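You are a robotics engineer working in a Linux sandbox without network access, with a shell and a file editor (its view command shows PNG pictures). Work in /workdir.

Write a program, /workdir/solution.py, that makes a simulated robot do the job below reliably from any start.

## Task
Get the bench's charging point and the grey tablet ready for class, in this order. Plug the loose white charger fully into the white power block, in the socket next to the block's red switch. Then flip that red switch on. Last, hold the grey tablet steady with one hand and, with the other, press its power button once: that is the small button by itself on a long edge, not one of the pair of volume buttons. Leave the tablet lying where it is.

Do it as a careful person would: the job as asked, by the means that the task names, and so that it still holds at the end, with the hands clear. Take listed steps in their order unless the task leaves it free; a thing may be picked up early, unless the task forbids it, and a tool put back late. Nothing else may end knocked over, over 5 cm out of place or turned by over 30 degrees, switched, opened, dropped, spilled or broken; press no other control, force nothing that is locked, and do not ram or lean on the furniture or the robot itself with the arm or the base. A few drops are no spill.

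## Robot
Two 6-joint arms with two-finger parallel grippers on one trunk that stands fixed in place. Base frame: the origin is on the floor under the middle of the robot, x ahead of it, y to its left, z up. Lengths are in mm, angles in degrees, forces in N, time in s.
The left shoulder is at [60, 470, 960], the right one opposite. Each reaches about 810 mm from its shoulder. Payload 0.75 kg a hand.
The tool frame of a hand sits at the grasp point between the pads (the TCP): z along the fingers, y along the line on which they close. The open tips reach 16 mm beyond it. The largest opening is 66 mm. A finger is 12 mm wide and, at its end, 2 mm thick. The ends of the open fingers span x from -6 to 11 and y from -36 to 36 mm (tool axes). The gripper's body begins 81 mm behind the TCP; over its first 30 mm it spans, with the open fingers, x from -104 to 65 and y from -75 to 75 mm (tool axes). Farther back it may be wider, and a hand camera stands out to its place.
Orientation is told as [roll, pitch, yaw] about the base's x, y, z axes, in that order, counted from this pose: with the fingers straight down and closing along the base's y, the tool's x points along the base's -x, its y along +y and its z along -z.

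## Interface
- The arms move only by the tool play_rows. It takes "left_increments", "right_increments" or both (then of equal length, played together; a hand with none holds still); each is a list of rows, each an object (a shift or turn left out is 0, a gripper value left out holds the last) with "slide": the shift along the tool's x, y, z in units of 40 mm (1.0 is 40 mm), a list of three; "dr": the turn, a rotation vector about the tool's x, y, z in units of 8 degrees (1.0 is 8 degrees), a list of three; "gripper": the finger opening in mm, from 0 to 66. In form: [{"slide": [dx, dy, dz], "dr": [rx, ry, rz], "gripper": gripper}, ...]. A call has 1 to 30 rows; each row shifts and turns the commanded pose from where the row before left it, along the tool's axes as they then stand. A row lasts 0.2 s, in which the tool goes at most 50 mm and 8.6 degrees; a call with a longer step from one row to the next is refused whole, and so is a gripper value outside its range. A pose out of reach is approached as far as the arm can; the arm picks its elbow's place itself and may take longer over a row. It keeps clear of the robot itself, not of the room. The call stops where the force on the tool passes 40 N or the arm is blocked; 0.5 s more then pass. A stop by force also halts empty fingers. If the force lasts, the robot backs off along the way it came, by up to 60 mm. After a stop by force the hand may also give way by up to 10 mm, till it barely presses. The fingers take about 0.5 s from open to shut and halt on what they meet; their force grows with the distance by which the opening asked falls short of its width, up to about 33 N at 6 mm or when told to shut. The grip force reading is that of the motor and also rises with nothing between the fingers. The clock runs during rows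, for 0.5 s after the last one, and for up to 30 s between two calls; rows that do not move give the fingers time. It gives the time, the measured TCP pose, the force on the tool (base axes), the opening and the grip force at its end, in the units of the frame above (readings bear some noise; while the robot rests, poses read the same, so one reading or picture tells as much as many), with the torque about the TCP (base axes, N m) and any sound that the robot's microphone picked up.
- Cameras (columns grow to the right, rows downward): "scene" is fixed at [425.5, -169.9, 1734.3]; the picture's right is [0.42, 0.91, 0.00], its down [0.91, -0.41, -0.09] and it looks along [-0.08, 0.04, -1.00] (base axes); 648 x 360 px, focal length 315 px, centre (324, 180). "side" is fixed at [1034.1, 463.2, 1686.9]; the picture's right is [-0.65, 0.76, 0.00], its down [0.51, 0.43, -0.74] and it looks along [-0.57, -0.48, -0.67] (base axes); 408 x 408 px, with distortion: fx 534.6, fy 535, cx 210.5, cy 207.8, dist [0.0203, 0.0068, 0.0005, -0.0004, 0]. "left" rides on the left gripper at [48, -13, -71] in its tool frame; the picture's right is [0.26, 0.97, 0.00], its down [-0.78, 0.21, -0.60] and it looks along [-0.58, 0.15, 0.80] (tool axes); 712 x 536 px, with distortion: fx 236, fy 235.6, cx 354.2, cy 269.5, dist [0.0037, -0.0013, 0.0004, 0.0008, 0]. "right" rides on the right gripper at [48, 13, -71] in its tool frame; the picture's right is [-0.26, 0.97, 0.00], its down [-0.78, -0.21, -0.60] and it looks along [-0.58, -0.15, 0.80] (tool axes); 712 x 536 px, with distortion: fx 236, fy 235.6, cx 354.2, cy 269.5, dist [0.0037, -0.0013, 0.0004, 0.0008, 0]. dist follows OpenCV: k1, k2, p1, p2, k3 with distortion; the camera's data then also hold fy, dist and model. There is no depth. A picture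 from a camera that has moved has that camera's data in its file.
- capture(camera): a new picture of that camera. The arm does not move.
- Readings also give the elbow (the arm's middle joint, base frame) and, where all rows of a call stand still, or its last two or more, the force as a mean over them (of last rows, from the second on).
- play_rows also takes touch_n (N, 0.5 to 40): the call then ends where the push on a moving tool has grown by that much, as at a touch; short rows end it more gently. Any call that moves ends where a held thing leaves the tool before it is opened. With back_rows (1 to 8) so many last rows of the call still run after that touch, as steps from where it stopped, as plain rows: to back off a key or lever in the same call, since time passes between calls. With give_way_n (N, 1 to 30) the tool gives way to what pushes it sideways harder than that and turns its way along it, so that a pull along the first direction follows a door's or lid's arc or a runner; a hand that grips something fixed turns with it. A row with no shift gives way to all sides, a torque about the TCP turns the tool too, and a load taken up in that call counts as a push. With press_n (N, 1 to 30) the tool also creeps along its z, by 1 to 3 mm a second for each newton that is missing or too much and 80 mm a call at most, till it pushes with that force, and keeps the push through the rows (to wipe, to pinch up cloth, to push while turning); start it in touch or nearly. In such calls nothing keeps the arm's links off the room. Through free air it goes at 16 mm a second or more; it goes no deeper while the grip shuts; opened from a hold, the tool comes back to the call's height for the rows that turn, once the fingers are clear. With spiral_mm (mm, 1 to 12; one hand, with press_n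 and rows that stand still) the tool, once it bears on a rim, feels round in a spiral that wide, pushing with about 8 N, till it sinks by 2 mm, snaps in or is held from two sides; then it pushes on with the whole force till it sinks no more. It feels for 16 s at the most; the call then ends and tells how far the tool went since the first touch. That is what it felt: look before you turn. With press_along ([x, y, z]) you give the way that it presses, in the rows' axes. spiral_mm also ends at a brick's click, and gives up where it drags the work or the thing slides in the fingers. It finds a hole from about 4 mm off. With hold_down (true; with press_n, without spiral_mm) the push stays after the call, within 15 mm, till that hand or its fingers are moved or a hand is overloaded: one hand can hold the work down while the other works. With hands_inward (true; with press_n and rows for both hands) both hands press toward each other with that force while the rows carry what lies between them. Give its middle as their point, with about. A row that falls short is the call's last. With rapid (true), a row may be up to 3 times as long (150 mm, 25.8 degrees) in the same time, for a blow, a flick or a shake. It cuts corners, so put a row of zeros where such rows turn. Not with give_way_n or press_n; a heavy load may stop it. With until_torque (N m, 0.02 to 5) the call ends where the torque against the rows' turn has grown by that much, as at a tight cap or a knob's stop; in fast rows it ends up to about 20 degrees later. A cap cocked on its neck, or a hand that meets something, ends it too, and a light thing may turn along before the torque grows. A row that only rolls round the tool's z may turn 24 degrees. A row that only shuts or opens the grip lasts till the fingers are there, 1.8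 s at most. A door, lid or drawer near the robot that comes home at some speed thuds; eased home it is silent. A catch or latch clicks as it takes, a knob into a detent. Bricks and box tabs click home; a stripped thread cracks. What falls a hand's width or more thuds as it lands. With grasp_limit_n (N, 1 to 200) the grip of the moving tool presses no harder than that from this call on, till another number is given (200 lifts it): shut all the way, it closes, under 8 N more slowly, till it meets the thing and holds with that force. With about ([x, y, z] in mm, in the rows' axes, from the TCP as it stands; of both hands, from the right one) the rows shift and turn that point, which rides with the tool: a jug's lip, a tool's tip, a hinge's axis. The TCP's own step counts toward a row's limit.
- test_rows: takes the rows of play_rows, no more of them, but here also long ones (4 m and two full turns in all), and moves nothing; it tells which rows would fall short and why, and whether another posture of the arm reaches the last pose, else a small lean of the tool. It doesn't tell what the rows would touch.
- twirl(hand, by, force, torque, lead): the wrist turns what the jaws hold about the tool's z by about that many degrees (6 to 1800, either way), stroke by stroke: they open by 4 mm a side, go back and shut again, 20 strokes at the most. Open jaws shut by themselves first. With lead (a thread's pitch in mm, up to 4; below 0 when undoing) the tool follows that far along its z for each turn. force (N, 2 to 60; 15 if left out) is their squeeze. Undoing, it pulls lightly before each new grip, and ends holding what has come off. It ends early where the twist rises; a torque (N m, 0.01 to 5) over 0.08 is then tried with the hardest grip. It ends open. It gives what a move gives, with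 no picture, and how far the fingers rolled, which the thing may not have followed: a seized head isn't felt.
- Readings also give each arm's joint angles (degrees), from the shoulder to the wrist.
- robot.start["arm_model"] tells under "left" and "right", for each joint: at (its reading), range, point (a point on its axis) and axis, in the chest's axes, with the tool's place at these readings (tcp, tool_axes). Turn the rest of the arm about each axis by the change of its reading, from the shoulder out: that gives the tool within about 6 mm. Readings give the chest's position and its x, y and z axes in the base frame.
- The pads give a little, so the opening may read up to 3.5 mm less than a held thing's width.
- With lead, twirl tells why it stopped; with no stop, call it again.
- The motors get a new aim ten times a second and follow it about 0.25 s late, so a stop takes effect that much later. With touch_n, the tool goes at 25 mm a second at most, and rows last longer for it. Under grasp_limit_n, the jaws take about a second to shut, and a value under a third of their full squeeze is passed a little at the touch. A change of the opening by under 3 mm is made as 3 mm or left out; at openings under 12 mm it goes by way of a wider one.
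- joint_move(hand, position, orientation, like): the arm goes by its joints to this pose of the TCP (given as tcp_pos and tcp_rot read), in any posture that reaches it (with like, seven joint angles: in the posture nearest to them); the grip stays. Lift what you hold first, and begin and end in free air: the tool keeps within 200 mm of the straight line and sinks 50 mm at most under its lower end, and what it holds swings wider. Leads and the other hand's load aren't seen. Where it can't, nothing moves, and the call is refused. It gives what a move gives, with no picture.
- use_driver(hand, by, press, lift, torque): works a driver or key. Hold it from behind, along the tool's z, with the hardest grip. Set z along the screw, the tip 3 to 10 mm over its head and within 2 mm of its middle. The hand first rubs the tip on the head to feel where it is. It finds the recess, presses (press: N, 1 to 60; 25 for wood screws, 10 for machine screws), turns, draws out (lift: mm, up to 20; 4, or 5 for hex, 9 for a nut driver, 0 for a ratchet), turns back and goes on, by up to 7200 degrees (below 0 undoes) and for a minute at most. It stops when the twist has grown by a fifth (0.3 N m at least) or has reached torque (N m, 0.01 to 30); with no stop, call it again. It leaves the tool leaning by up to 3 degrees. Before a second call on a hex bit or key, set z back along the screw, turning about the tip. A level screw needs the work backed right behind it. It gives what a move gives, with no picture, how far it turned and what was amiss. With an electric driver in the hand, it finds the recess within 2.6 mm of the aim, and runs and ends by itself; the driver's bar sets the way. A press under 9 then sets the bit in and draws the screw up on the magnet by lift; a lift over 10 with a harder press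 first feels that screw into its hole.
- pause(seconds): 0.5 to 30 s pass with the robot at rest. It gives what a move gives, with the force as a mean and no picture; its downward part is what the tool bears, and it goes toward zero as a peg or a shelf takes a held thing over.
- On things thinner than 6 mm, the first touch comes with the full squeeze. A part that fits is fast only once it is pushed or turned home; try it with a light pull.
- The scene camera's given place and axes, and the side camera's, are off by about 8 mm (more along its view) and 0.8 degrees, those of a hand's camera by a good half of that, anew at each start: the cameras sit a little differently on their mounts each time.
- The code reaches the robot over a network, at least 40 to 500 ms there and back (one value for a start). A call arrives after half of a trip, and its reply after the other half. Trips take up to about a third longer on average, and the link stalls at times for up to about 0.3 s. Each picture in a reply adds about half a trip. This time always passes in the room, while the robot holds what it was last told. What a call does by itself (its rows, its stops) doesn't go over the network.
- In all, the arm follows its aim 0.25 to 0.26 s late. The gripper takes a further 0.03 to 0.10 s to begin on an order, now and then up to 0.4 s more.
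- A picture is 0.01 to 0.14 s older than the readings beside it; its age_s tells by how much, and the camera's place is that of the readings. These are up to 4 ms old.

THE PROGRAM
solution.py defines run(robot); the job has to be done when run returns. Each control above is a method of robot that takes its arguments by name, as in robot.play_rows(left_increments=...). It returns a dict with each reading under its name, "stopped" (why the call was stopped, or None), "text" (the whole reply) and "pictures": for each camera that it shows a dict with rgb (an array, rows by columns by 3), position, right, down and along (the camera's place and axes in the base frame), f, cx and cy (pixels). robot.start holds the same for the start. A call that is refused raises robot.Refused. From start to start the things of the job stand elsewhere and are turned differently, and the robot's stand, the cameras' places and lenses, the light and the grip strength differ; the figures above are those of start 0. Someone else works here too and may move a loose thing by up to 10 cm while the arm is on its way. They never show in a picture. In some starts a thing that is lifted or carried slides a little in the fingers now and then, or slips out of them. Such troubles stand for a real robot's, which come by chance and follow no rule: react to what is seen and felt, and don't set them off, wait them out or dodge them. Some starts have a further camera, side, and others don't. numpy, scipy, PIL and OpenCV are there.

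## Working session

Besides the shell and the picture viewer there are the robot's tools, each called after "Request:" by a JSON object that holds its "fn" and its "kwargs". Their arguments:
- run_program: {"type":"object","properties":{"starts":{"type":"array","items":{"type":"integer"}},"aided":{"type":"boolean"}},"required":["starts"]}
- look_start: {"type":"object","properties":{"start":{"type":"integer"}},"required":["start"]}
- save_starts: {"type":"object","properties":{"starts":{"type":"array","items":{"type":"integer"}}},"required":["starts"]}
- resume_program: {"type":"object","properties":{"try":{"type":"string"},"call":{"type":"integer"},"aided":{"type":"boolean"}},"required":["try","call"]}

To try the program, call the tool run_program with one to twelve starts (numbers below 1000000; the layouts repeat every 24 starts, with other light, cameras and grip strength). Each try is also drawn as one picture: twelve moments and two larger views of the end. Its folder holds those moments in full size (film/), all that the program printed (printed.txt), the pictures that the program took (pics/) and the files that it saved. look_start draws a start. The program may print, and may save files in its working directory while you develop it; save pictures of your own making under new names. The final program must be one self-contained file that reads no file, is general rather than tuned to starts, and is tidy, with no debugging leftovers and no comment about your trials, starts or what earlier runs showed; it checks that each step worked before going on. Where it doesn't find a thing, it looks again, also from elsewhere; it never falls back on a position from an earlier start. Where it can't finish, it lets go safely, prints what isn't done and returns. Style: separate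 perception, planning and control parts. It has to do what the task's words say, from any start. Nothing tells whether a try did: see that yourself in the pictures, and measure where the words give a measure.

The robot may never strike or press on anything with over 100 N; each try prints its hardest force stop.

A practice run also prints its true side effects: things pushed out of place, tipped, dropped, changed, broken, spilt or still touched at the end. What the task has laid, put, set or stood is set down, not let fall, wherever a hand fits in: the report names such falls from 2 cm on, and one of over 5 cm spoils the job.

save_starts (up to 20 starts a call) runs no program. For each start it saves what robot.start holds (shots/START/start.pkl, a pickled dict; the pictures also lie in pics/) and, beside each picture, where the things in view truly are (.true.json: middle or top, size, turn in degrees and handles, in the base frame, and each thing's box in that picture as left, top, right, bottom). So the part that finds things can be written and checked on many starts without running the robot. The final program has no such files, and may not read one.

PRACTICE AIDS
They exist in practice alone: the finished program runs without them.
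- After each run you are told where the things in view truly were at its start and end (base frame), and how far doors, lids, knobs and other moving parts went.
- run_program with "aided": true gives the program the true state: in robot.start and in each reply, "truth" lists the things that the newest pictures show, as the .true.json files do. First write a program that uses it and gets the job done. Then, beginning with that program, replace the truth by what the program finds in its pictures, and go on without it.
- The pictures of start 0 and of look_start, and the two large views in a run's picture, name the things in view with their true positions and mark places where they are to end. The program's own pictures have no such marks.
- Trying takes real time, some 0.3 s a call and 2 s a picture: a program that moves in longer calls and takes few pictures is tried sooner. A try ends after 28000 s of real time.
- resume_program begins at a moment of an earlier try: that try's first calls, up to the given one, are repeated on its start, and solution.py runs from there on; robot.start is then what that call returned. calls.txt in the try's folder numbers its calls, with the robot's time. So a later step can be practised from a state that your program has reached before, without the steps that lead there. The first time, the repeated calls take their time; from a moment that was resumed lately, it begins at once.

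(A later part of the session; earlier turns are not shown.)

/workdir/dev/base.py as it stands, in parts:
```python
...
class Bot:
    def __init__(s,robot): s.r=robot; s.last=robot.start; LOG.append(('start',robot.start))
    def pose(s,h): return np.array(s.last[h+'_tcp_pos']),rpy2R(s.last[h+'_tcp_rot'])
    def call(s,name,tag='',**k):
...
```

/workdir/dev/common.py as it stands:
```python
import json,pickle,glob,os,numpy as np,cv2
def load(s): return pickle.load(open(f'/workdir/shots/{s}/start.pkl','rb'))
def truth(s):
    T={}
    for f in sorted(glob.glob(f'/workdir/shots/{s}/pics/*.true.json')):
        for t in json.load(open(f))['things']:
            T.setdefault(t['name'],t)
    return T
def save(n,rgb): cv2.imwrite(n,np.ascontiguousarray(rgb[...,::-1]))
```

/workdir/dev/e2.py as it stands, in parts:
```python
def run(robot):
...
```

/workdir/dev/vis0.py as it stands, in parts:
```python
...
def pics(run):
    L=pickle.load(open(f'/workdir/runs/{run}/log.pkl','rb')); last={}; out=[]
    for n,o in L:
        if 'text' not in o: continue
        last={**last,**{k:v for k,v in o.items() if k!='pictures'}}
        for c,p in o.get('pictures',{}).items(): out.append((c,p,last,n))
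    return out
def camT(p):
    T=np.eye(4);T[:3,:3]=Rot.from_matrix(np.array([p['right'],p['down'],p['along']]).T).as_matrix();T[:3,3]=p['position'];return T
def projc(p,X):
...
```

View /workdir/dev/a.png

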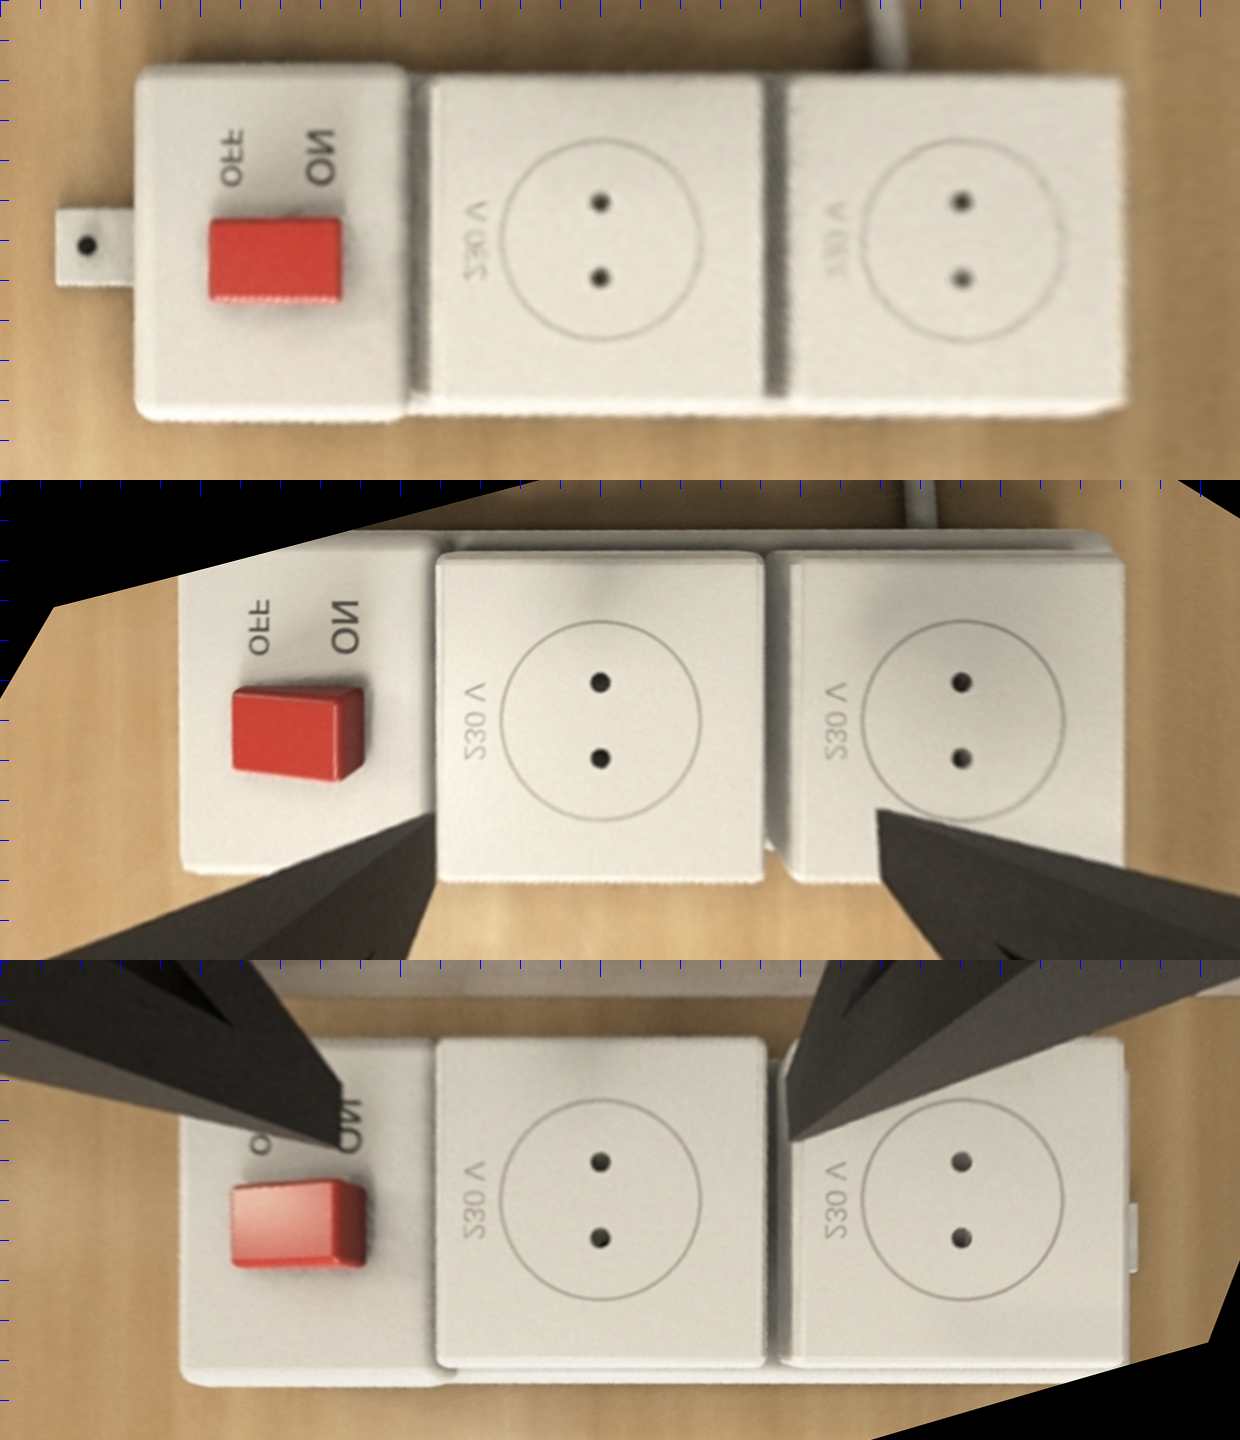

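```bash
mkdir -p /workdir/src; cd /workdir/src; cat > a_geometry.py <<'E'
"""Plug in the charger, switch the power block on, and press the grey tablet's power button.

The file has four parts: geometry, perception, planning and control; the job's steps come last.
Poses are 4x4 matrices in the base frame, lengths are in mm and angles in degrees.
"""
from collections import namedtuple
from itertools import product

import cv2
import numpy as np
from scipy.spatial import ConvexHull
from scipy.spatial.transform import Rotation

# ======================================================================================
# Geometry
# ======================================================================================

X, Y, Z = np.eye(3)
FINGERS_DOWN = np.diag([-1.0, 1.0, -1.0])
inv = np.linalg.inv
norm = np.linalg.norm


def unit(v):
    v = np.asarray(v, float)
    return v / np.maximum(norm(v, axis=-1, keepdims=True), 1e-9)


def frame(position=(0, 0, 0), rotation=np.eye(3)):
    pose = np.eye(4)
    pose[:3, :3], pose[:3, 3] = rotation, position
    return pose


def turn(axis, degrees):
    return Rotation.from_rotvec(np.asarray(axis) * degrees, degrees=True).as_matrix()


def place(pose, points):
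    return np.asarray(points, float) @ pose[:3, :3].T + pose[:3, 3]


def shifted(pose, shift):
    return frame(pose[:3, 3] + shift, pose[:3, :3])


def nudged(pose, step):
    """The pose moved by a step (shift, rotation vector) along and about its own axes."""
    return pose @ frame(step[:3], turn(step[3:], 1.0))


def step_between(start, end):
    """The step that `nudged` needs to get from one pose to the other."""
    change = inv(start) @ end
    return np.r_[change[:3, 3], Rotation.from_matrix(change[:3, :3]).as_rotvec(degrees=True)]


def gap(a, b):
    """Distance and angle between two poses."""
    step = step_between(a, b)
    return norm(step[:3]), norm(step[3:])


def heading(direction):
    return np.degrees(np.arctan2(direction[1], direction[0]))
E
cat > b_view.py <<'E'


# ======================================================================================
# Perception: pictures, and fitting a model's edges to them
# ======================================================================================

# An edge point has a place, a direction (the inside lies to its left), a look and a weight.
Edges = namedtuple("Edges", "point along look weight")
Fit = namedtuple("Fit", "pose support seen spread")

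# Looks: how (lightness, warmth, redness) inside differ from outside, scaled to a clear edge.
DARKER, LIGHTER, REDDER, COOLER, ANY, LINE = range(6)
CONTRAST = np.array([[-5, 0, 0], [5, 0, 0], [0, 0, 6], [0, -8, 0], [8, 14, 0], [-25, 0, 0]], np.float32)


def joined(parts):
    return Edges(*(np.concatenate(column) for column in zip(*parts)))


def segment(start, end, look, count, weight=1.0):
    start, end = np.asarray(start, float), np.asarray(end, float)
    share = (np.arange(count)[:, None] + 0.5) / count
    return Edges(start + share * (end - start), np.tile(unit(end - start), (count, 1)),
                 np.full(count, look), np.full(count, weight))


def circle(centre, radius, look, count, weight=1.0):
    angle = np.arange(count) * 2 * np.pi / count
    outward = np.c_[np.cos(angle), np.sin(angle), np.zeros(count)]
    return Edges(centre + radius * outward, np.cross(Z, outward), np.full(count, look), np.full(count, weight))


def box_outline(pose, half, radius, eye, look, spacing, weight=1.0):
    """The outline of a box with rounded edges, as seen from a point."""
    eye, core, parts = place(inv(pose), eye), np.asarray(half) - radius, []
    for axis in range(3):
        across = [(axis + 1) % 3, (axis + 2) % 3]
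        direction = np.eye(3)[axis]
        for signs in product((-1, 1), repeat=2):
            middle = np.zeros(3)
            middle[across] = signs * core[across]
            to_eye = (eye - middle) * (1 - direction)
            cosine = min(radius / norm(to_eye), 1.0)
            for way in (-1, 1):
                outward = cosine * unit(to_eye) + way * np.sqrt(1 - cosine ** 2) * np.cross(direction, unit(to_eye))
                if (outward[across] * signs).min() >= 0:
                    touch, reach = middle + radius * outward, way * core[axis] * direction
                    parts.append(segment(place(pose, touch - reach), place(pose, touch + reach), look,
                                         int(2 * core[axis] / spacing) + 1, weight))
    return joined(parts)


class View:
    """A picture with its camera's pose and the convex bodies that block its sight."""

    def __init__(self, picture, pose=None, blockers=()):
        axes = np.column_stack([picture["right"], picture["down"], picture["along"]])
        self.pose = frame(picture["position"], Rotation.from_matrix(axes).as_matrix()) if pose is None else pose
        self.focal = np.array([picture["f"], picture.get("fy", picture["f"])])
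        self.centre = np.array([picture["cx"], picture["cy"]]) - 0.5
        self.distortion = picture.get("dist", np.zeros(5))
        self.blockers = list(blockers)
        self.rgb = np.asarray(picture["rgb"])
        red, green, blue = np.log(self.rgb.astype(np.float32) + 12).transpose(2, 0, 1)
        self.channels = np.dstack([(red + green + blue) / 3, red - blue, red - green])
        self.blurred = {}

    @property
    def eye(self):
        return self.pose[:3, 3]

    def project(self, points):
        local = (points - self.eye) @ self.pose[:3, :3]
        depth = np.maximum(local[..., 2], 1e-3)
        x, y = local[..., 0] / depth, local[..., 1] / depth
        k1, k2, p1, p2, k3 = self.distortion
        r = np.minimum(x * x + y * y, 4.0)
        gain = 1 + r * (k1 + r * (k2 + r * k3))
        bent = np.stack([x * gain + 2 * p1 * x * y + p2 * (r + 2 * x * x),
                         y * gain + 2 * p2 * x * y + p1 * (r + 2 * y * y)], -1)
        return np.clip(bent * self.focal + self.centre, -1e4, 1e4)

    def sees(self, points, border=3):
        """Which points are inside the picture with no blocker before them."""
        pixels = self.project(points)
        seen = ((pixels >= border) & (pixels < np.array(self.rgb.shape[1::-1]) - border)).all(-1)
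        for faces in self.blockers:
            slope = (points - self.eye) @ faces[:, :3].T
            crossing = -(faces[:, :3] @ self.eye + faces[:, 3]) / np.where(slope == 0, 1e-9, slope)
            enters = np.where(slope < 0, crossing, 0).max(-1)
            leaves = np.where(slope >= 0, crossing, 1).min(-1)
            seen &= enters >= np.minimum(leaves, 1)
        return seen

    def sample(self, pixels, blur=0.7):
        if blur not in self.blurred:
            self.blurred[blur] = cv2.GaussianBlur(self.channels, (0, 0), blur)
        return cv2.remap(self.blurred[blur], pixels.astype(np.float32), None, cv2.INTER_LINEAR,
                         borderMode=cv2.BORDER_REPLICATE)

    def outward(self, points, along):
        direction = unit(self.project(points + 0.1 * along) - self.project(points))
        return np.stack([-direction[..., 1], direction[..., 0]], -1)

    def edge_strength(self, pixels, outward, look, scale):
        """How clearly each pixel (rows of edge points) shows its edge: 1 and more is clear."""
        blur, gain, line = 0.7 * scale, CONTRAST[look], look == LINE
        offset = outward * np.where(line, 2.0 * scale, 1.2 * scale)[:, None]
        inside, outside = self.sample(pixels - offset, blur), self.sample(pixels + offset, blur)
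        step = (inside - outside) * gain
        strength = np.where(look == ANY, norm(step, axis=-1), step.sum(-1))
        if line.any():
            dip = ((self.sample(pixels, blur) - (inside + outside) / 2) * gain).sum(-1)
            strength = np.where(line, scale * (dip - 0.3 * np.abs(step[..., 0])), strength)
        return strength


def solid(corners):
    """The faces of the convex body with these corners."""
    return np.unique(ConvexHull(corners).equations.round(6), axis=0)


def visible_edges(view, model, pose):
    edges = model(place(inv(pose), view.eye))
    seen = view.sees(place(pose, edges.point))
    return Edges(*(column[seen] for column in edges))


def search_pose(view, model, prior, sigma, scales):
    """Coarse-to-fine random search for the step from the prior pose that explains most edges."""
    random = np.random.default_rng(0)
    steps = np.vstack([np.zeros(6), random.normal(size=(2999, 6)) * sigma * [1, 1, 1, 0.6, 0.6, 0.6]])
    best = np.zeros(6)
    for stage, scale in enumerate(scales):
        pose = nudged(prior, best)
        edges = visible_edges(view, model, pose)
        if len(edges.point) < 8:
            break
        outward = view.outward(place(pose, edges.point), edges.along @ pose[:3, :3].T)
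        turns = Rotation.from_rotvec(steps[:, 3:], degrees=True).as_matrix()
        points = place(prior, edges.point @ turns.transpose(0, 2, 1) + steps[:, None, :3])
        strength = np.tanh(view.edge_strength(view.project(points), outward, edges.look, scale))
        score = strength @ edges.weight / edges.weight.sum() - 0.004 * ((steps / sigma) ** 2).sum(1)
        leaders = steps[np.argsort(-score)[:25]]
        best = leaders[0]
        noise = random.normal(size=(40, 25, 6)) * sigma * 0.45 * 0.72 ** stage
        steps = np.vstack([leaders, (leaders + noise * random.uniform(0.2, 1, (40, 25, 1))).reshape(-1, 6)])
    return best


def fit_model(view, model, prior, sigma, scales=(4, 4, 3, 3, 2, 2, 1.5, 1.5)):
    """The pose near the prior (sigma: its doubt, in its own axes) at which the model fits the view.

    The model gives its edges for an eye point in its own frame.
    """
    sigma = np.asarray(sigma, float)
    step = search_pose(view, model, prior, sigma, scales) if scales else np.zeros(6)
    for reach in (5, 4, 3, 2, 2, 1.5):
        pose = nudged(prior, step)
        edges = visible_edges(view, model, pose)
        if len(edges.point) < 8:
            return Fit(prior, 0.0, 0, sigma)
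        points = place(pose, edges.point)
        pixels, outward = view.project(points), view.outward(points, edges.along @ pose[:3, :3].T)
        offsets = np.arange(-reach - 1, reach + 1.01, 0.2)
        strength = view.edge_strength(pixels + offsets[:, None, None] * outward, outward, edges.look, 1.0)
        peak = (strength[1:-1] >= strength[:-2]) & (strength[1:-1] >= strength[2:])
        merit = np.where(peak, np.tanh(strength[1:-1] / 2), 0) * np.exp(-(offsets[1:-1, None] / reach) ** 2)
        pick = merit.argmax(0) + 1
        miss = offsets[pick]
        clear = np.clip(strength[pick, np.arange(len(pick))] * 2 - 0.3, 0, 1) * (merit.max(0) > 0)
        slopes = np.column_stack([
            ((view.project(place(nudged(prior, step + 0.01 * axis), edges.point)) - pixels) * outward).sum(1) / 0.01
            for axis in np.eye(6)])
        change = np.zeros(6)
        for tolerance in (reach, reach / 2, reach / 3, reach / 3):
            weight = edges.weight * clear / (1 + ((miss - slopes @ change) / tolerance) ** 2) ** 2
            knowledge = slopes.T @ (slopes * weight[:, None]) + np.diag(sigma ** -2.0)
            change = np.linalg.solve(knowledge, slopes.T @ (weight * miss) - step / sigma ** 2)
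        step = step + change
    agrees = clear * (np.abs(miss - slopes @ change) < 1.2)
    return Fit(nudged(prior, step), float(agrees @ edges.weight / edges.weight.sum()), len(miss),
               np.sqrt(np.diag(inv(knowledge))))
E
cat > c_models.py <<'E'


# ======================================================================================
# Perception: the shapes of the things
# ======================================================================================

# Power block: the origin is on the face of the socket next to the switch, x leads away from the switch.
BLOCK_HEIGHT = 51.0
SOCKET_PITCH, PLATE_HALF, RING_RADIUS, HOLE_RADIUS, PIN_OFFSET = 90.0, 41.0, 25.0, 2.6, 9.5
ROCKER_PIVOT, ROCKER_HALF, ROCKER_TILT = np.array([-80.0, 5.0, -9.0]), np.array([15.0, 10.0, 7.0]), 12.0

# Charger: the origin is the middle of its body, the pins point along -z and the lead along -x.
CHARGER_HALF, CHARGER_ROUNDING, PIN_LENGTH, PIN_RADIUS = np.array([22.0, 15.0, 22.0]), 4.0, 19.0, 2.0
PIN_TIPS = np.array([0.0, 0.0, -CHARGER_HALF[2] - PIN_LENGTH])

# Tablet: the origin is the middle of its screen, x runs along its long edges.
TABLET_HALF, TABLET_THICKNESS, SCREEN_HALF = np.array([106.5, 68.5]), 10.0, np.array([96.0, 60.0])


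def rectangle(centre, half, look, spacing, inset=0.0, weight=1.0):
    """The four level edges round a centre, each shortened at both ends by the inset."""
    corners = centre + np.array([[-1, -1, 0], [1, -1, 0], [1, 1, 0], [-1, 1, 0]]) * np.r_[half, 0]
    parts = []
    for start, end in zip(corners, np.roll(corners, -1, 0)):
        trim = inset * unit(end - start)
        parts.append(segment(start + trim, end - trim, look, int(norm(end - start) / spacing), weight))
    return parts


def rocker_model(tilt):
    pose = frame(ROCKER_PIVOT, turn(Y, tilt))

    def model(eye):
        edges = box_outline(pose, ROCKER_HALF, 1.0, eye, REDDER, 4.0)
        return Edges(*(column[edges.point[:, 2] > ROCKER_PIVOT[2]] for column in edges))
    return model


def block_model(eye):
    parts = []
    for centre in (np.zeros(3), SOCKET_PITCH * X):
        parts.append(circle(centre, RING_RADIUS, LINE, 40))
        parts += [circle(centre + side * PIN_OFFSET * Y, HOLE_RADIUS, DARKER, 10, 2.0) for side in (-1, 1)]
    return joined(parts + [rocker_model(-ROCKER_TILT)(eye)])


def charger_model(eye):
    return box_outline(np.eye(4), CHARGER_HALF, CHARGER_ROUNDING, eye, ANY, 2.0)


def tablet_model(eye):
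    return joined(rectangle(np.zeros(3), SCREEN_HALF, DARKER, 5.0, 4.0))
E
cat > /workdir/dev/lib.py <<'E'
import glob,pickle,json,sys
for _f in sorted(glob.glob('/workdir/src/[a-y]_*.py')): exec(compile(open(_f).read(),_f,'exec'),globals())
from common import load,truth,save
from vis0 import pics
np.set_printoptions(precision=2,suppress=True,linewidth=200)
def toolpose(o,h): return frame(o[h+'_tcp_pos'],Rotation.from_euler('xyz',o[h+'_tcp_rot'],degrees=True).as_matrix()@FINGERS_DOWN)
def draw(view,model,pose,im=None,k=1,col=(0,255,0)):
    if im is None: im=cv2.resize(view.rgb,None,fx=k,fy=k,interpolation=cv2.INTER_CUBIC)
    e=visible_edges(view,model,pose); P=place(pose,e.point); u=(view.project(P)+.5)*k-.5; n=view.outward(P,e.along@pose[:3,:3].T)
    for a,b in zip(u,n): cv2.line(im,tuple((a*16).astype(int)),tuple(((a+b*4)*16).astype(int)),col,1,cv2.LINE_AA,4)
    return im
def crop(im,c,w,h,k=1): return cv2.getRectSubPix(im,(w,h),(float(c[0]*k),float(c[1]*k)))
def grid(ims,cols,name='/workdir/dev/a.png'):
    ims=list(ims)
    while len(ims)%cols: ims.append(ims[0]*0)
    save(name,np.vstack([np.hstack(ims[i:i+cols]) for i in range(0,len(ims),cols)]))
def label(im,t): cv2.putText(im,str(t),(3,14),0,.45,(0,0,0),3);cv2.putText(im,str(t),(3,14),0,.45,(255,255,0),1); return im
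E
cd ../dev; python3 - <<'E'
from lib import *
import time
B=frame([627,-285,756]); ims=[]
for run,idx in(('004_start0',range(0,7)),('005_start0',range(1,17))):
  P=[x for x in pics(run) if x[0]=='right']
  for i in idx:
    v=View(P[i][1]);t=time.time()
    f=fit_model(v,block_model,B,[10,10,10,4,4,4]); tp=toolpose(P[i][2],'right')
    true=B@inv(f.pose)@tp
    print(i,step_between(B,f.pose),round(f.support,2),f.seen,f.spread,'tcp err',true[:3,3]-tp[:3,3],round(time.time()-t,2))
    if run[2]=='4' and i in(1,3,4,5) or run[2]=='5' and i in(1,16): ims.append(draw(v,block_model,f.pose))
grid(ims,2)
E
```

```text
0 [-13.52   5.19   0.88   0.09  -4.58  -7.1 ] 0.18 137 [4.47 1.22 7.35 3.35 2.02 1.01] tcp err [ 43.98 -24.58  12.01] 0.26
1 [  0.69 -13.47  10.5   -4.78  -1.67   1.72] 0.96 146 [0.91 0.24 1.59 1.13 0.54 0.12] tcp err [ 3.59  4.18 -7.65] 0.23
2 [-4.22 -5.6  11.98 -4.74 -0.46  1.7 ] 0.84 147 [0.14 0.12 0.24 0.76 0.18 0.09] tcp err [  4.72   1.77 -11.62] 0.2
3 [ 1.55 -9.32 10.24 -5.52 -1.59  0.42] 0.94 137 [0.12 0.12 0.3  0.54 0.19 0.11] tcp err [-0.    4.15 -9.33] 0.21
4 [ 0.91 -4.94 10.38 -5.63 -1.59  1.43] 0.7 137 [0.1  0.1  0.11 0.34 0.08 0.09] tcp err [-0.66  4.48 -9.91] 0.21
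5 [-0.04 -0.33 10.23 -4.3   0.04  0.93] 0.95 137 [0.12 0.13 0.26 0.63 0.19 0.1 ] tcp err [ -0.06  -3.92 -10.53] 0.22
6 [-0.53  0.75 10.42 -4.14 -0.    1.13] 0.89 137 [0.12 0.12 0.24 0.59 0.18 0.09] tcp err [  0.48  -3.99 -10.62] 0.24
1 [ -4.6  -14.54   0.51  -4.6   -0.18   2.32] 0.93 44 [0.5  0.75 1.53 0.99 0.69 0.39] tcp err [6.83 7.66 3.37] 0.12
2 [ 3.31  3.19 -1.72 -0.13  0.6   2.71] 0.29 21 [2.75 2.53 6.65 3.96 2.69 1.  ] tcp err [-1.54 -1.5   1.43] 0.09
3 [ -5.32 -13.75  -3.16  -5.21  -0.61   1.91] 0.97 92 [0.18 0.34 0.63 0.4  0.31 0.21] tcp err [7.31 5.08 5.81] 0.21
4 [ -4.65 -11.54  -1.15  -4.07  -0.62   2.23] 0.96 67 [0.17 0.16 0.39 0.53 0.19 0.11] tcp err [7.08 7.47 4.45] 0.16
5 [ -4.63 -14.5    0.12  -4.68  -0.14   2.33] 0.93 47 [0.36 0.5  1.13 0.87 0.52 0.28] tcp err [6.75 7.48 3.72] 0.13
6 [ -4.33 -12.33  -1.3   -4.25  -0.6    2.2 ] 0.98 61 [0.25 0.36 0.61 0.85 0.31 0.19] tcp err [6.84 7.45 4.81] 0.14
7 [ -3.87 -14.48  -1.73  -4.19  -0.66   1.94] 0.92 37 [0.6  0.65 1.77 1.36 0.74 0.38] tcp err [6.71 7.2  5.39] 0.12
8 [-2.67 -7.58 -3.5  -0.84  0.75 -1.3 ] 0.74 31 [2.09 4.77 3.67 2.12 1.37 2.68] tcp err [0.23 5.53 3.91] 0.09
9 [ -3.95 -12.59  -1.14  -4.74  -0.83   1.9 ] 0.96 68 [0.21 0.34 0.7  0.71 0.34 0.2 ] tcp err [6.59 5.93 4.8 ] 0.16
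10 [ -3.74 -13.37  -1.81  -4.06  -0.71   2.05] 0.97 49 [0.34 0.43 1.05 0.95 0.45 0.22] tcp err [6.54 7.92 5.49] 0.13
11 [ -5.22 -13.65  -0.38  -4.59  -0.27   2.31] 1.0 55 [0.27 0.42 0.95 0.6  0.46 0.25] tcp err [7.48 6.85 4.1 ] 0.13
12 [ -4.55 -13.21  -1.44  -4.99  -0.79   1.99] 0.95 60 [0.28 0.39 0.91 0.82 0.42 0.22] tcp err [7.38 5.85 5.6 ] 0.21
13 [ -4.7  -13.79  -0.06  -4.62  -0.24   2.34] 0.93 48 [0.3  0.44 1.03 0.84 0.48 0.25] tcp err [6.98 7.22 3.88] 0.12
14 [ -6.11 -12.47  -4.3   -5.07  -0.38   1.87] 0.96 124 [0.09 0.19 0.28 0.33 0.16 0.12] tcp err [7.01 5.23 5.28] 0.23
15 [-6.63 -9.84 -4.23 -4.93 -0.38  2.06] 0.93 136 [0.08 0.19 0.21 0.26 0.12 0.13] tcp err [7.28 5.37 4.96] 0.24
16 [-8.96 -9.18 -7.81 -4.89  0.02  2.33] 0.9 133 [0.08 0.19 0.18 0.22 0.1  0.13] tcp err [9.29 4.01 8.54] 0.24
```

View /workdir/dev/a.png

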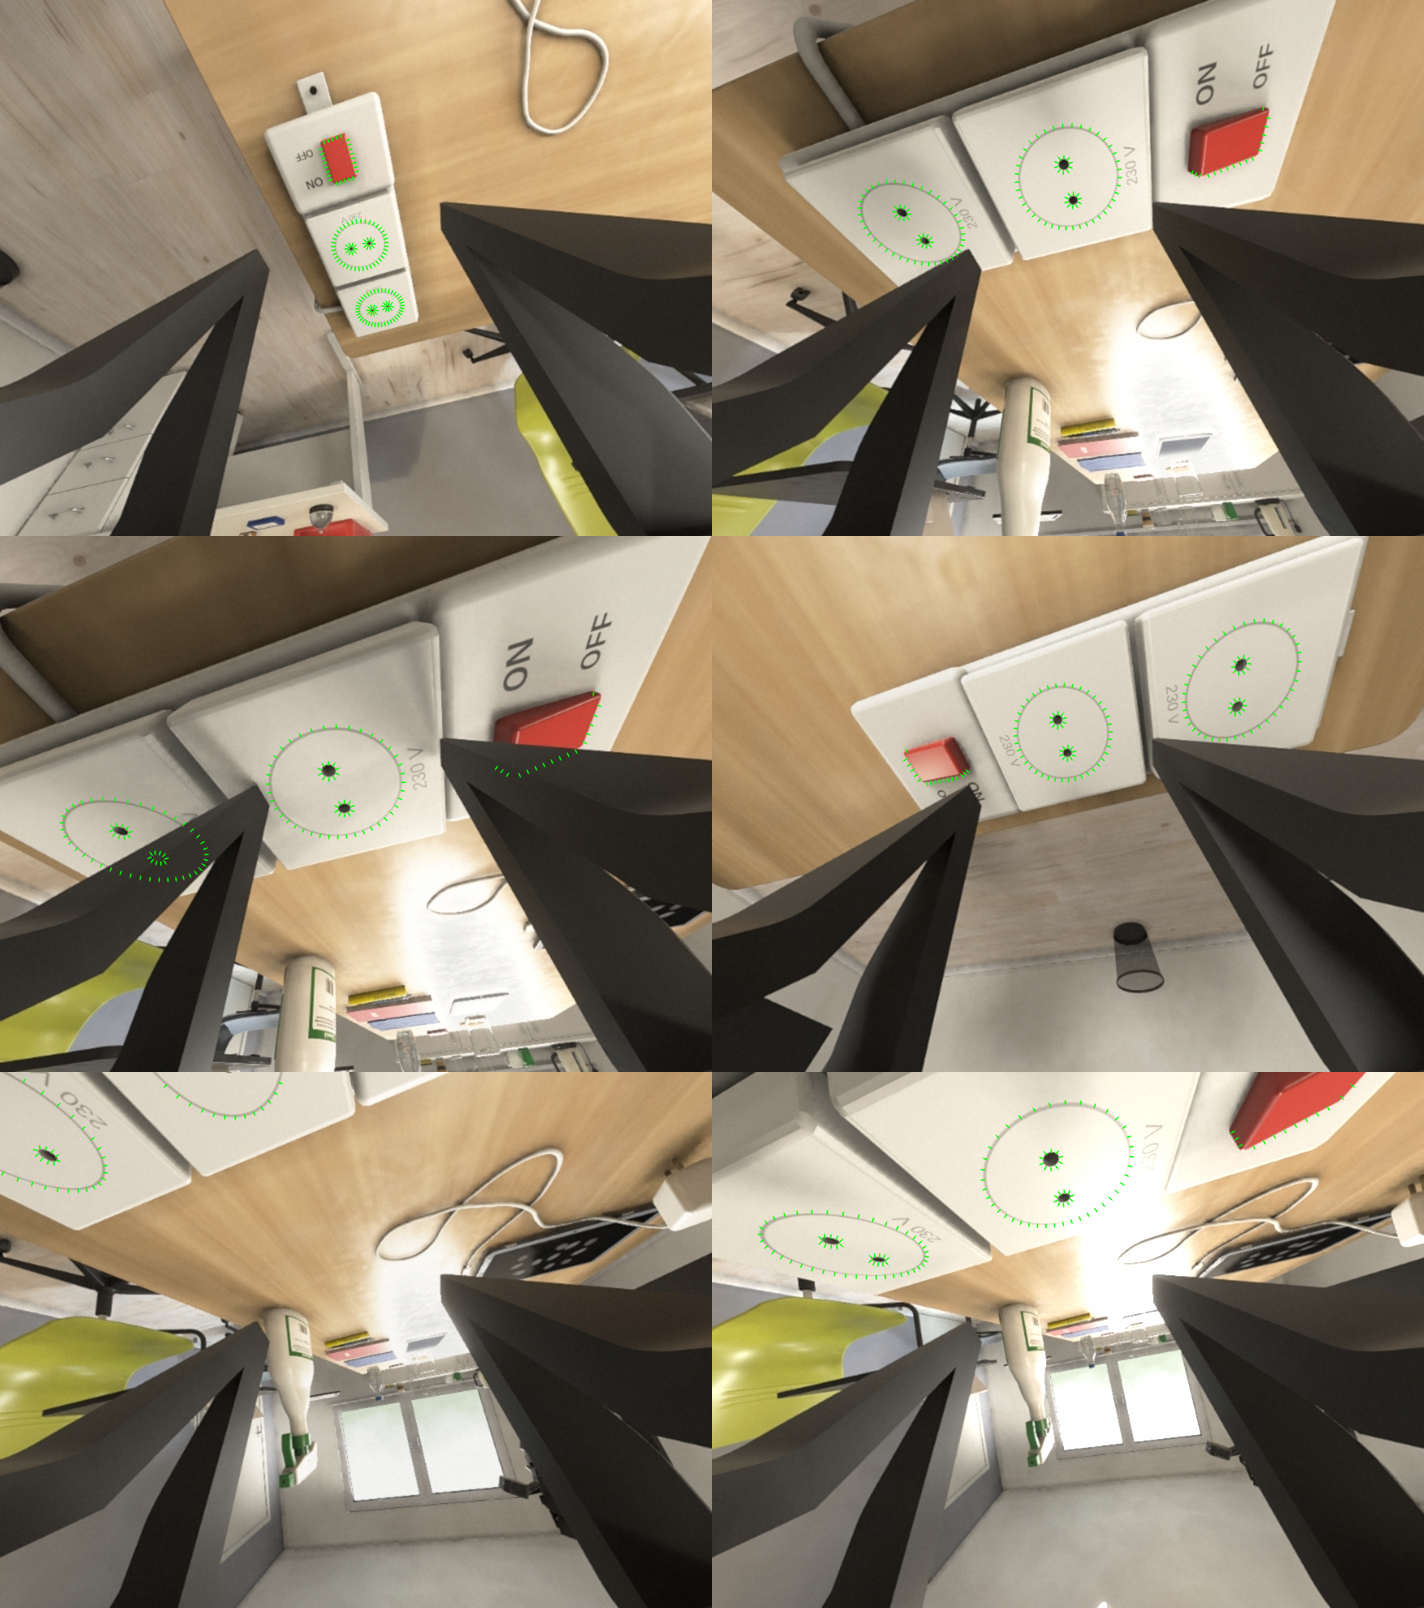

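```bash
cd /workdir/dev; python3 - <<'E'
from lib import *
ims=[]
for s in (0,1,2,3):
  for h in('right','left'):
    d=load(s);p=d['pictures'][h];v=View(p);tp=toolpose(d,h)
    if s==0: print((inv(tp)@v.pose))
    k=3;im=cv2.resize(p['rgb'],None,fx=k,fy=k,interpolation=cv2.INTER_CUBIC)
    im=(255*(im/255.)**.6).astype('u1')
    for sy in(-1,1):
      for x in(-6,6):
        for y in(33,35):
          u=(v.project(place(tp,[x,sy*y,16]))+.5)*k; cv2.circle(im,tuple(u.astype(int)),3,(255,0,0),-1)
    ims.append(label(im[170*k:300*k,215*k:495*k].copy(),f'{s}{h}'))
grid(ims,2)
E
```

```text
[[ -0.26  -0.78  -0.58  47.91]
 [  0.97  -0.21  -0.15  12.22]
 [  0.    -0.6    0.8  -70.17]
 [  0.     0.     0.     1.  ]]
[[  0.26  -0.78  -0.58  48.07]
 [  0.97   0.21   0.15 -12.92]
 [  0.    -0.6    0.8  -71.13]
 [  0.     0.     0.     1.  ]]
```

View /workdir/dev/a.png

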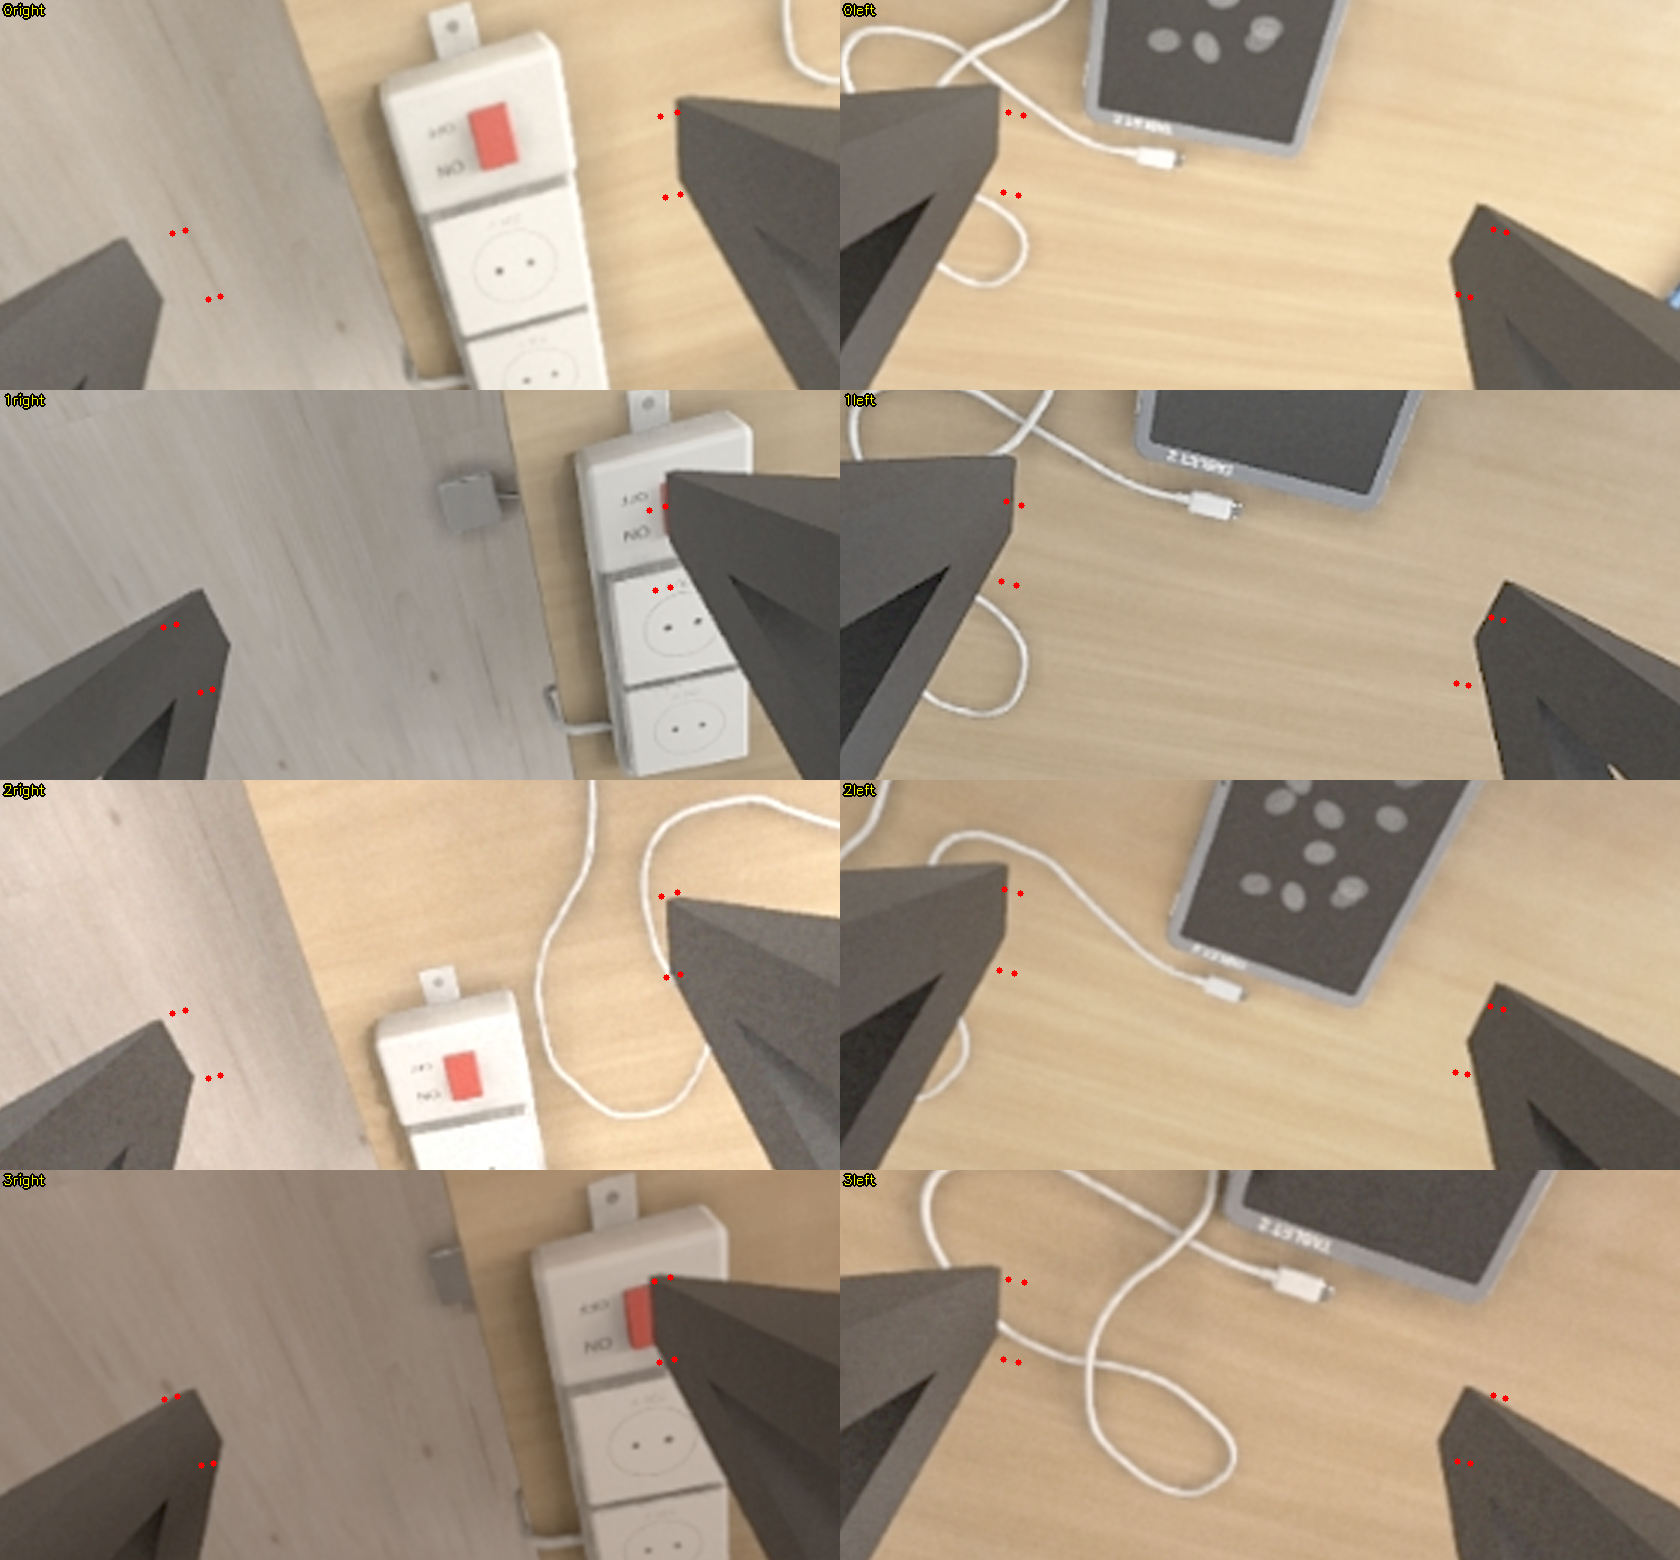

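```bash
cd /workdir/dev; cat > fingerfit.py <<'E'
from lib import *
from scipy.optimize import least_squares
def fmodel(a,w,L=40):
    A=np.array([a[0],w/2+a[1],a[2]]);B=np.array([a[3],w/2+a[4],a[2]]);A2=A+L*np.array([a[5],a[6],-1]);B2=B+L*np.array([a[7],a[8],-1])
    parts=[]
    for s in(1,-1):
        m=np.array([1,s,1.])
        for p,q,n in((A2,A,16),(A,B,6),(B,B2,16)):
            t=unit(q-p)*1.0;p,q=p+t,q-t
            if s<0:p,q=q,p
            parts.append(segment(p*m,q*m,DARKER,n))
    return joined(parts)
d=load(0);v=View(d['pictures']['right']);tp=toolpose(d,'right')
pts={(1,0):[(441,203),(520,209)],(1,1):[(442,230),(490,316)],(-1,0):[(256,249),(150,306)],(-1,1):[(268,270),(245,365)]}
def r0(x):
    a=x[:9];r=[]
    for (s,k),u in pts.items():
        m=np.array([1,s,1.]);P=np.array([a[3*k],33+a[1+3*k],a[2]]);D=np.array([a[5+2*k],a[6+2*k],-1])
        q=v.project(place(tp,np.array([P,P+30*D])*m+x[9:]));t=unit(q[1]-q[0]);e=u[1]-q[0]
        r+=[*(q[0]-u[0]),t[0]*e[1]-t[1]*e[0]]
    return np.r_[r,(a[0]+a[3]-3)*.3,(a[1]+a[4]-1),a[2]-16]
a=least_squares(r0,[7,0,16,-4,0,.3,.3,-.2,.1,0,0,0]).x[:9];print(a)
data=[]
for s in range(60):
    d=load(s)
    for h in('right','left'):
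        v=View(d['pictures'][h]);v.pose=inv(toolpose(d,h))@v.pose;data.append([v,d[h+'_width'],len(data)])
for c,p,o,n in pics('005_start0'):
    if c=='right' and o['right_width']<60: v=View(p);v.pose=inv(toolpose(o,c))@v.pose;print(o['right_width']);data+=[[v,o['right_width'],0]]*(o['right_width']>20)
N=120;S=np.zeros((N,6));sig=np.array([4,4,4,.5,.5,.5])
for it in range(3):
    obs=[];sup=[]
    for v,w,i in data:
        f=fit_model(v,lambda e:fmodel(a,w),nudged(np.eye(4),S[i]*(it>0)),sig,scales=(4,3,2,1.5) if it==0 else ())
        if w>60:S[i]=step_between(np.eye(4),f.pose)
        e=fmodel(a,w);P=place(f.pose,e.point);u=v.project(P);n=v.outward(P,e.along);off=np.arange(-3,3,.1)
        st=v.edge_strength(u+off[:,None,None]*n,n,e.look,1.);k=st.argmax(0)
        # sub-pixel place from the plain (not log) picture
        g=cv2.GaussianBlur(v.rgb.astype('f4').mean(2),(0,0),.7);sm=lambda q:cv2.remap(g,q.astype('f4'),None,cv2.INTER_LINEAR)
        obs.append((u+off[k,None]*n,n,(st.max(0)>1)*(f.support>.5)));sup.append(f.support);v.blurred={}
    def res(x):
        a=x[:9];S=x[9:].reshape(-1,6);M={w:fmodel(a,w) for w in {d[1] for d in data}}
        return np.concatenate([((v.project(place(nudged(np.eye(4),S[i]),M[w].point))-u)*n).sum(1)*ok*(1 if w>60 else 3) for (v,w,i),(u,n,ok) in zip(data,obs)]+[(S/sig).ravel()*.5])
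    from scipy.sparse import lil_matrix
    m=len(obs[0][0]);sp=lil_matrix((m*len(data)+6*N,9+6*N))
    for j,(v,w,i) in enumerate(data): sp[j*m:(j+1)*m,:9]=1;sp[j*m:(j+1)*m,9+6*i:15+6*i]=1
    for k in range(6*N): sp[m*len(data)+k,9+k]=1
    r=least_squares(res,np.r_[a,S.ravel()],jac_sparsity=sp,loss='soft_l1',f_scale=.5,x_scale='jac',max_nfev=30)
    a=r.x[:9];S=r.x[9:].reshape(-1,6);print(np.round(a,3).tolist(),'res',np.abs(r.fun).mean(),'sup',np.sort(sup)[:8],'\nmean',S.mean(0),'std',S.std(0),S[0::2].mean(0),S[1::2].mean(0),S[0])
E
time python3 fingerfit.py
```

```text
[ 6.52  0.48 16.   -3.52  0.52  0.14  0.71 -0.36  0.1 ]
0.0
30.0
[8.139, 0.532, 17.254, -2.14, 0.385, 0.224, 0.35, -0.336, 0.086] res 0.19406156437572258 sup [0.82 0.83 0.83 0.83 0.83 0.84 0.84 0.84] 
mean [ 0.02  0.29  0.21 -0.01 -0.05  0.02] std [3.55 2.77 5.12 0.28 0.33 0.39] [ 0.4  -0.13  0.53  0.05  0.   -0.18] [-0.37  0.72 -0.12 -0.07 -0.1   0.22] [  4.12  -0.3  -10.36   1.54  -0.52   0.37]
[8.093, 0.524, 17.204, -2.157, 0.363, 0.208, 0.418, -0.333, 0.084] res 0.1912732647476578 sup [0.93 0.95 0.96 0.96 0.97 0.97 0.97 0.97] 
mean [ 0.07  0.29  0.21 -0.01 -0.04  0.02] std [3.55 2.77 5.12 0.32 0.25 0.33] [ 0.46 -0.1   0.55  0.09  0.   -0.15] [-0.31  0.68 -0.12 -0.12 -0.08  0.19] [  4.21  -0.22 -10.58   1.66  -0.22   0.51]
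[8.091, 0.552, 17.254, -2.166, 0.379, 0.206, 0.422, -0.333, 0.084] res 0.1886619484552051 sup [0.95 0.95 0.96 0.96 0.96 0.96 0.97 0.97] 
mean [ 0.06  0.29  0.22 -0.01 -0.04  0.02] std [3.54 2.77 5.12 0.32 0.27 0.35] [ 0.44 -0.11  0.56  0.08 -0.   -0.16] [-0.32  0.7  -0.11 -0.11 -0.09  0.21] [  4.21  -0.22 -10.47   1.75  -0.17   0.48]
real	0m22.731s
user	0m21.965s
sys	0m0.917s
```

```bash
cd /workdir/dev; sed -i 's/+\[(S\/sig).ravel()\*.5\])/+[(S\/sig).ravel()*.5,[(a[2]-16)*30]])/; s/lil_matrix((m\*len(data)+6\*N,9+6\*N))/lil_matrix((m*len(data)+6*N+1,9+6*N));sp[-1,2]=1/; s/(1 if w>60 else 3)/(1 if w>60 else 0)/' fingerfit.py; cat >> fingerfit.py <<'E'
ims=[]
for c,p,o,n in pics('005_start0'):
    if c=='right' and o['right_width']<60:
        v=View(p);v.pose=inv(toolpose(o,c))@v.pose;w=o['right_width'];f=fit_model(v,lambda e:fmodel(a,w),nudged(np.eye(4),S[0]),sig,scales=(2,1.5));print(w,step_between(np.eye(4),f.pose),f.support)
        ims.append(draw(v,lambda e:fmodel(a,w),nudged(np.eye(4),S[0]),k=3)[500:1100,600:1500])
ims.append(draw(data[0][0],lambda e:fmodel(a,66),nudged(np.eye(4),S[0]),k=3)[500:1100,600:1500])
grid(ims,2)
E
python3 fingerfit.py | tail -4
```

```text
[9.064, -0.208, 15.999, -0.941, -0.38, 0.212, 0.405, -0.333, 0.084] res 0.17336158232310042 sup [0.95 0.95 0.95 0.96 0.96 0.97 0.97 0.97] 
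mean [-0.    0.28 -0.54 -0.02 -0.05  0.02] std [3.47 2.69 5.03 0.28 0.27 0.37] [ 0.37  0.15 -0.21  0.06 -0.01 -0.21] [-0.38  0.4  -0.87 -0.1  -0.09  0.25] [  4.59  -0.82 -12.25   0.68   0.03  -0.37]
0.0 [  4.73  -0.29 -11.9    0.89  -0.32  -0.37] 0.4251728567637895
30.0 [  5.15   0.3  -13.26   1.03  -0.22  -0.57] 0.9473684210526315
```

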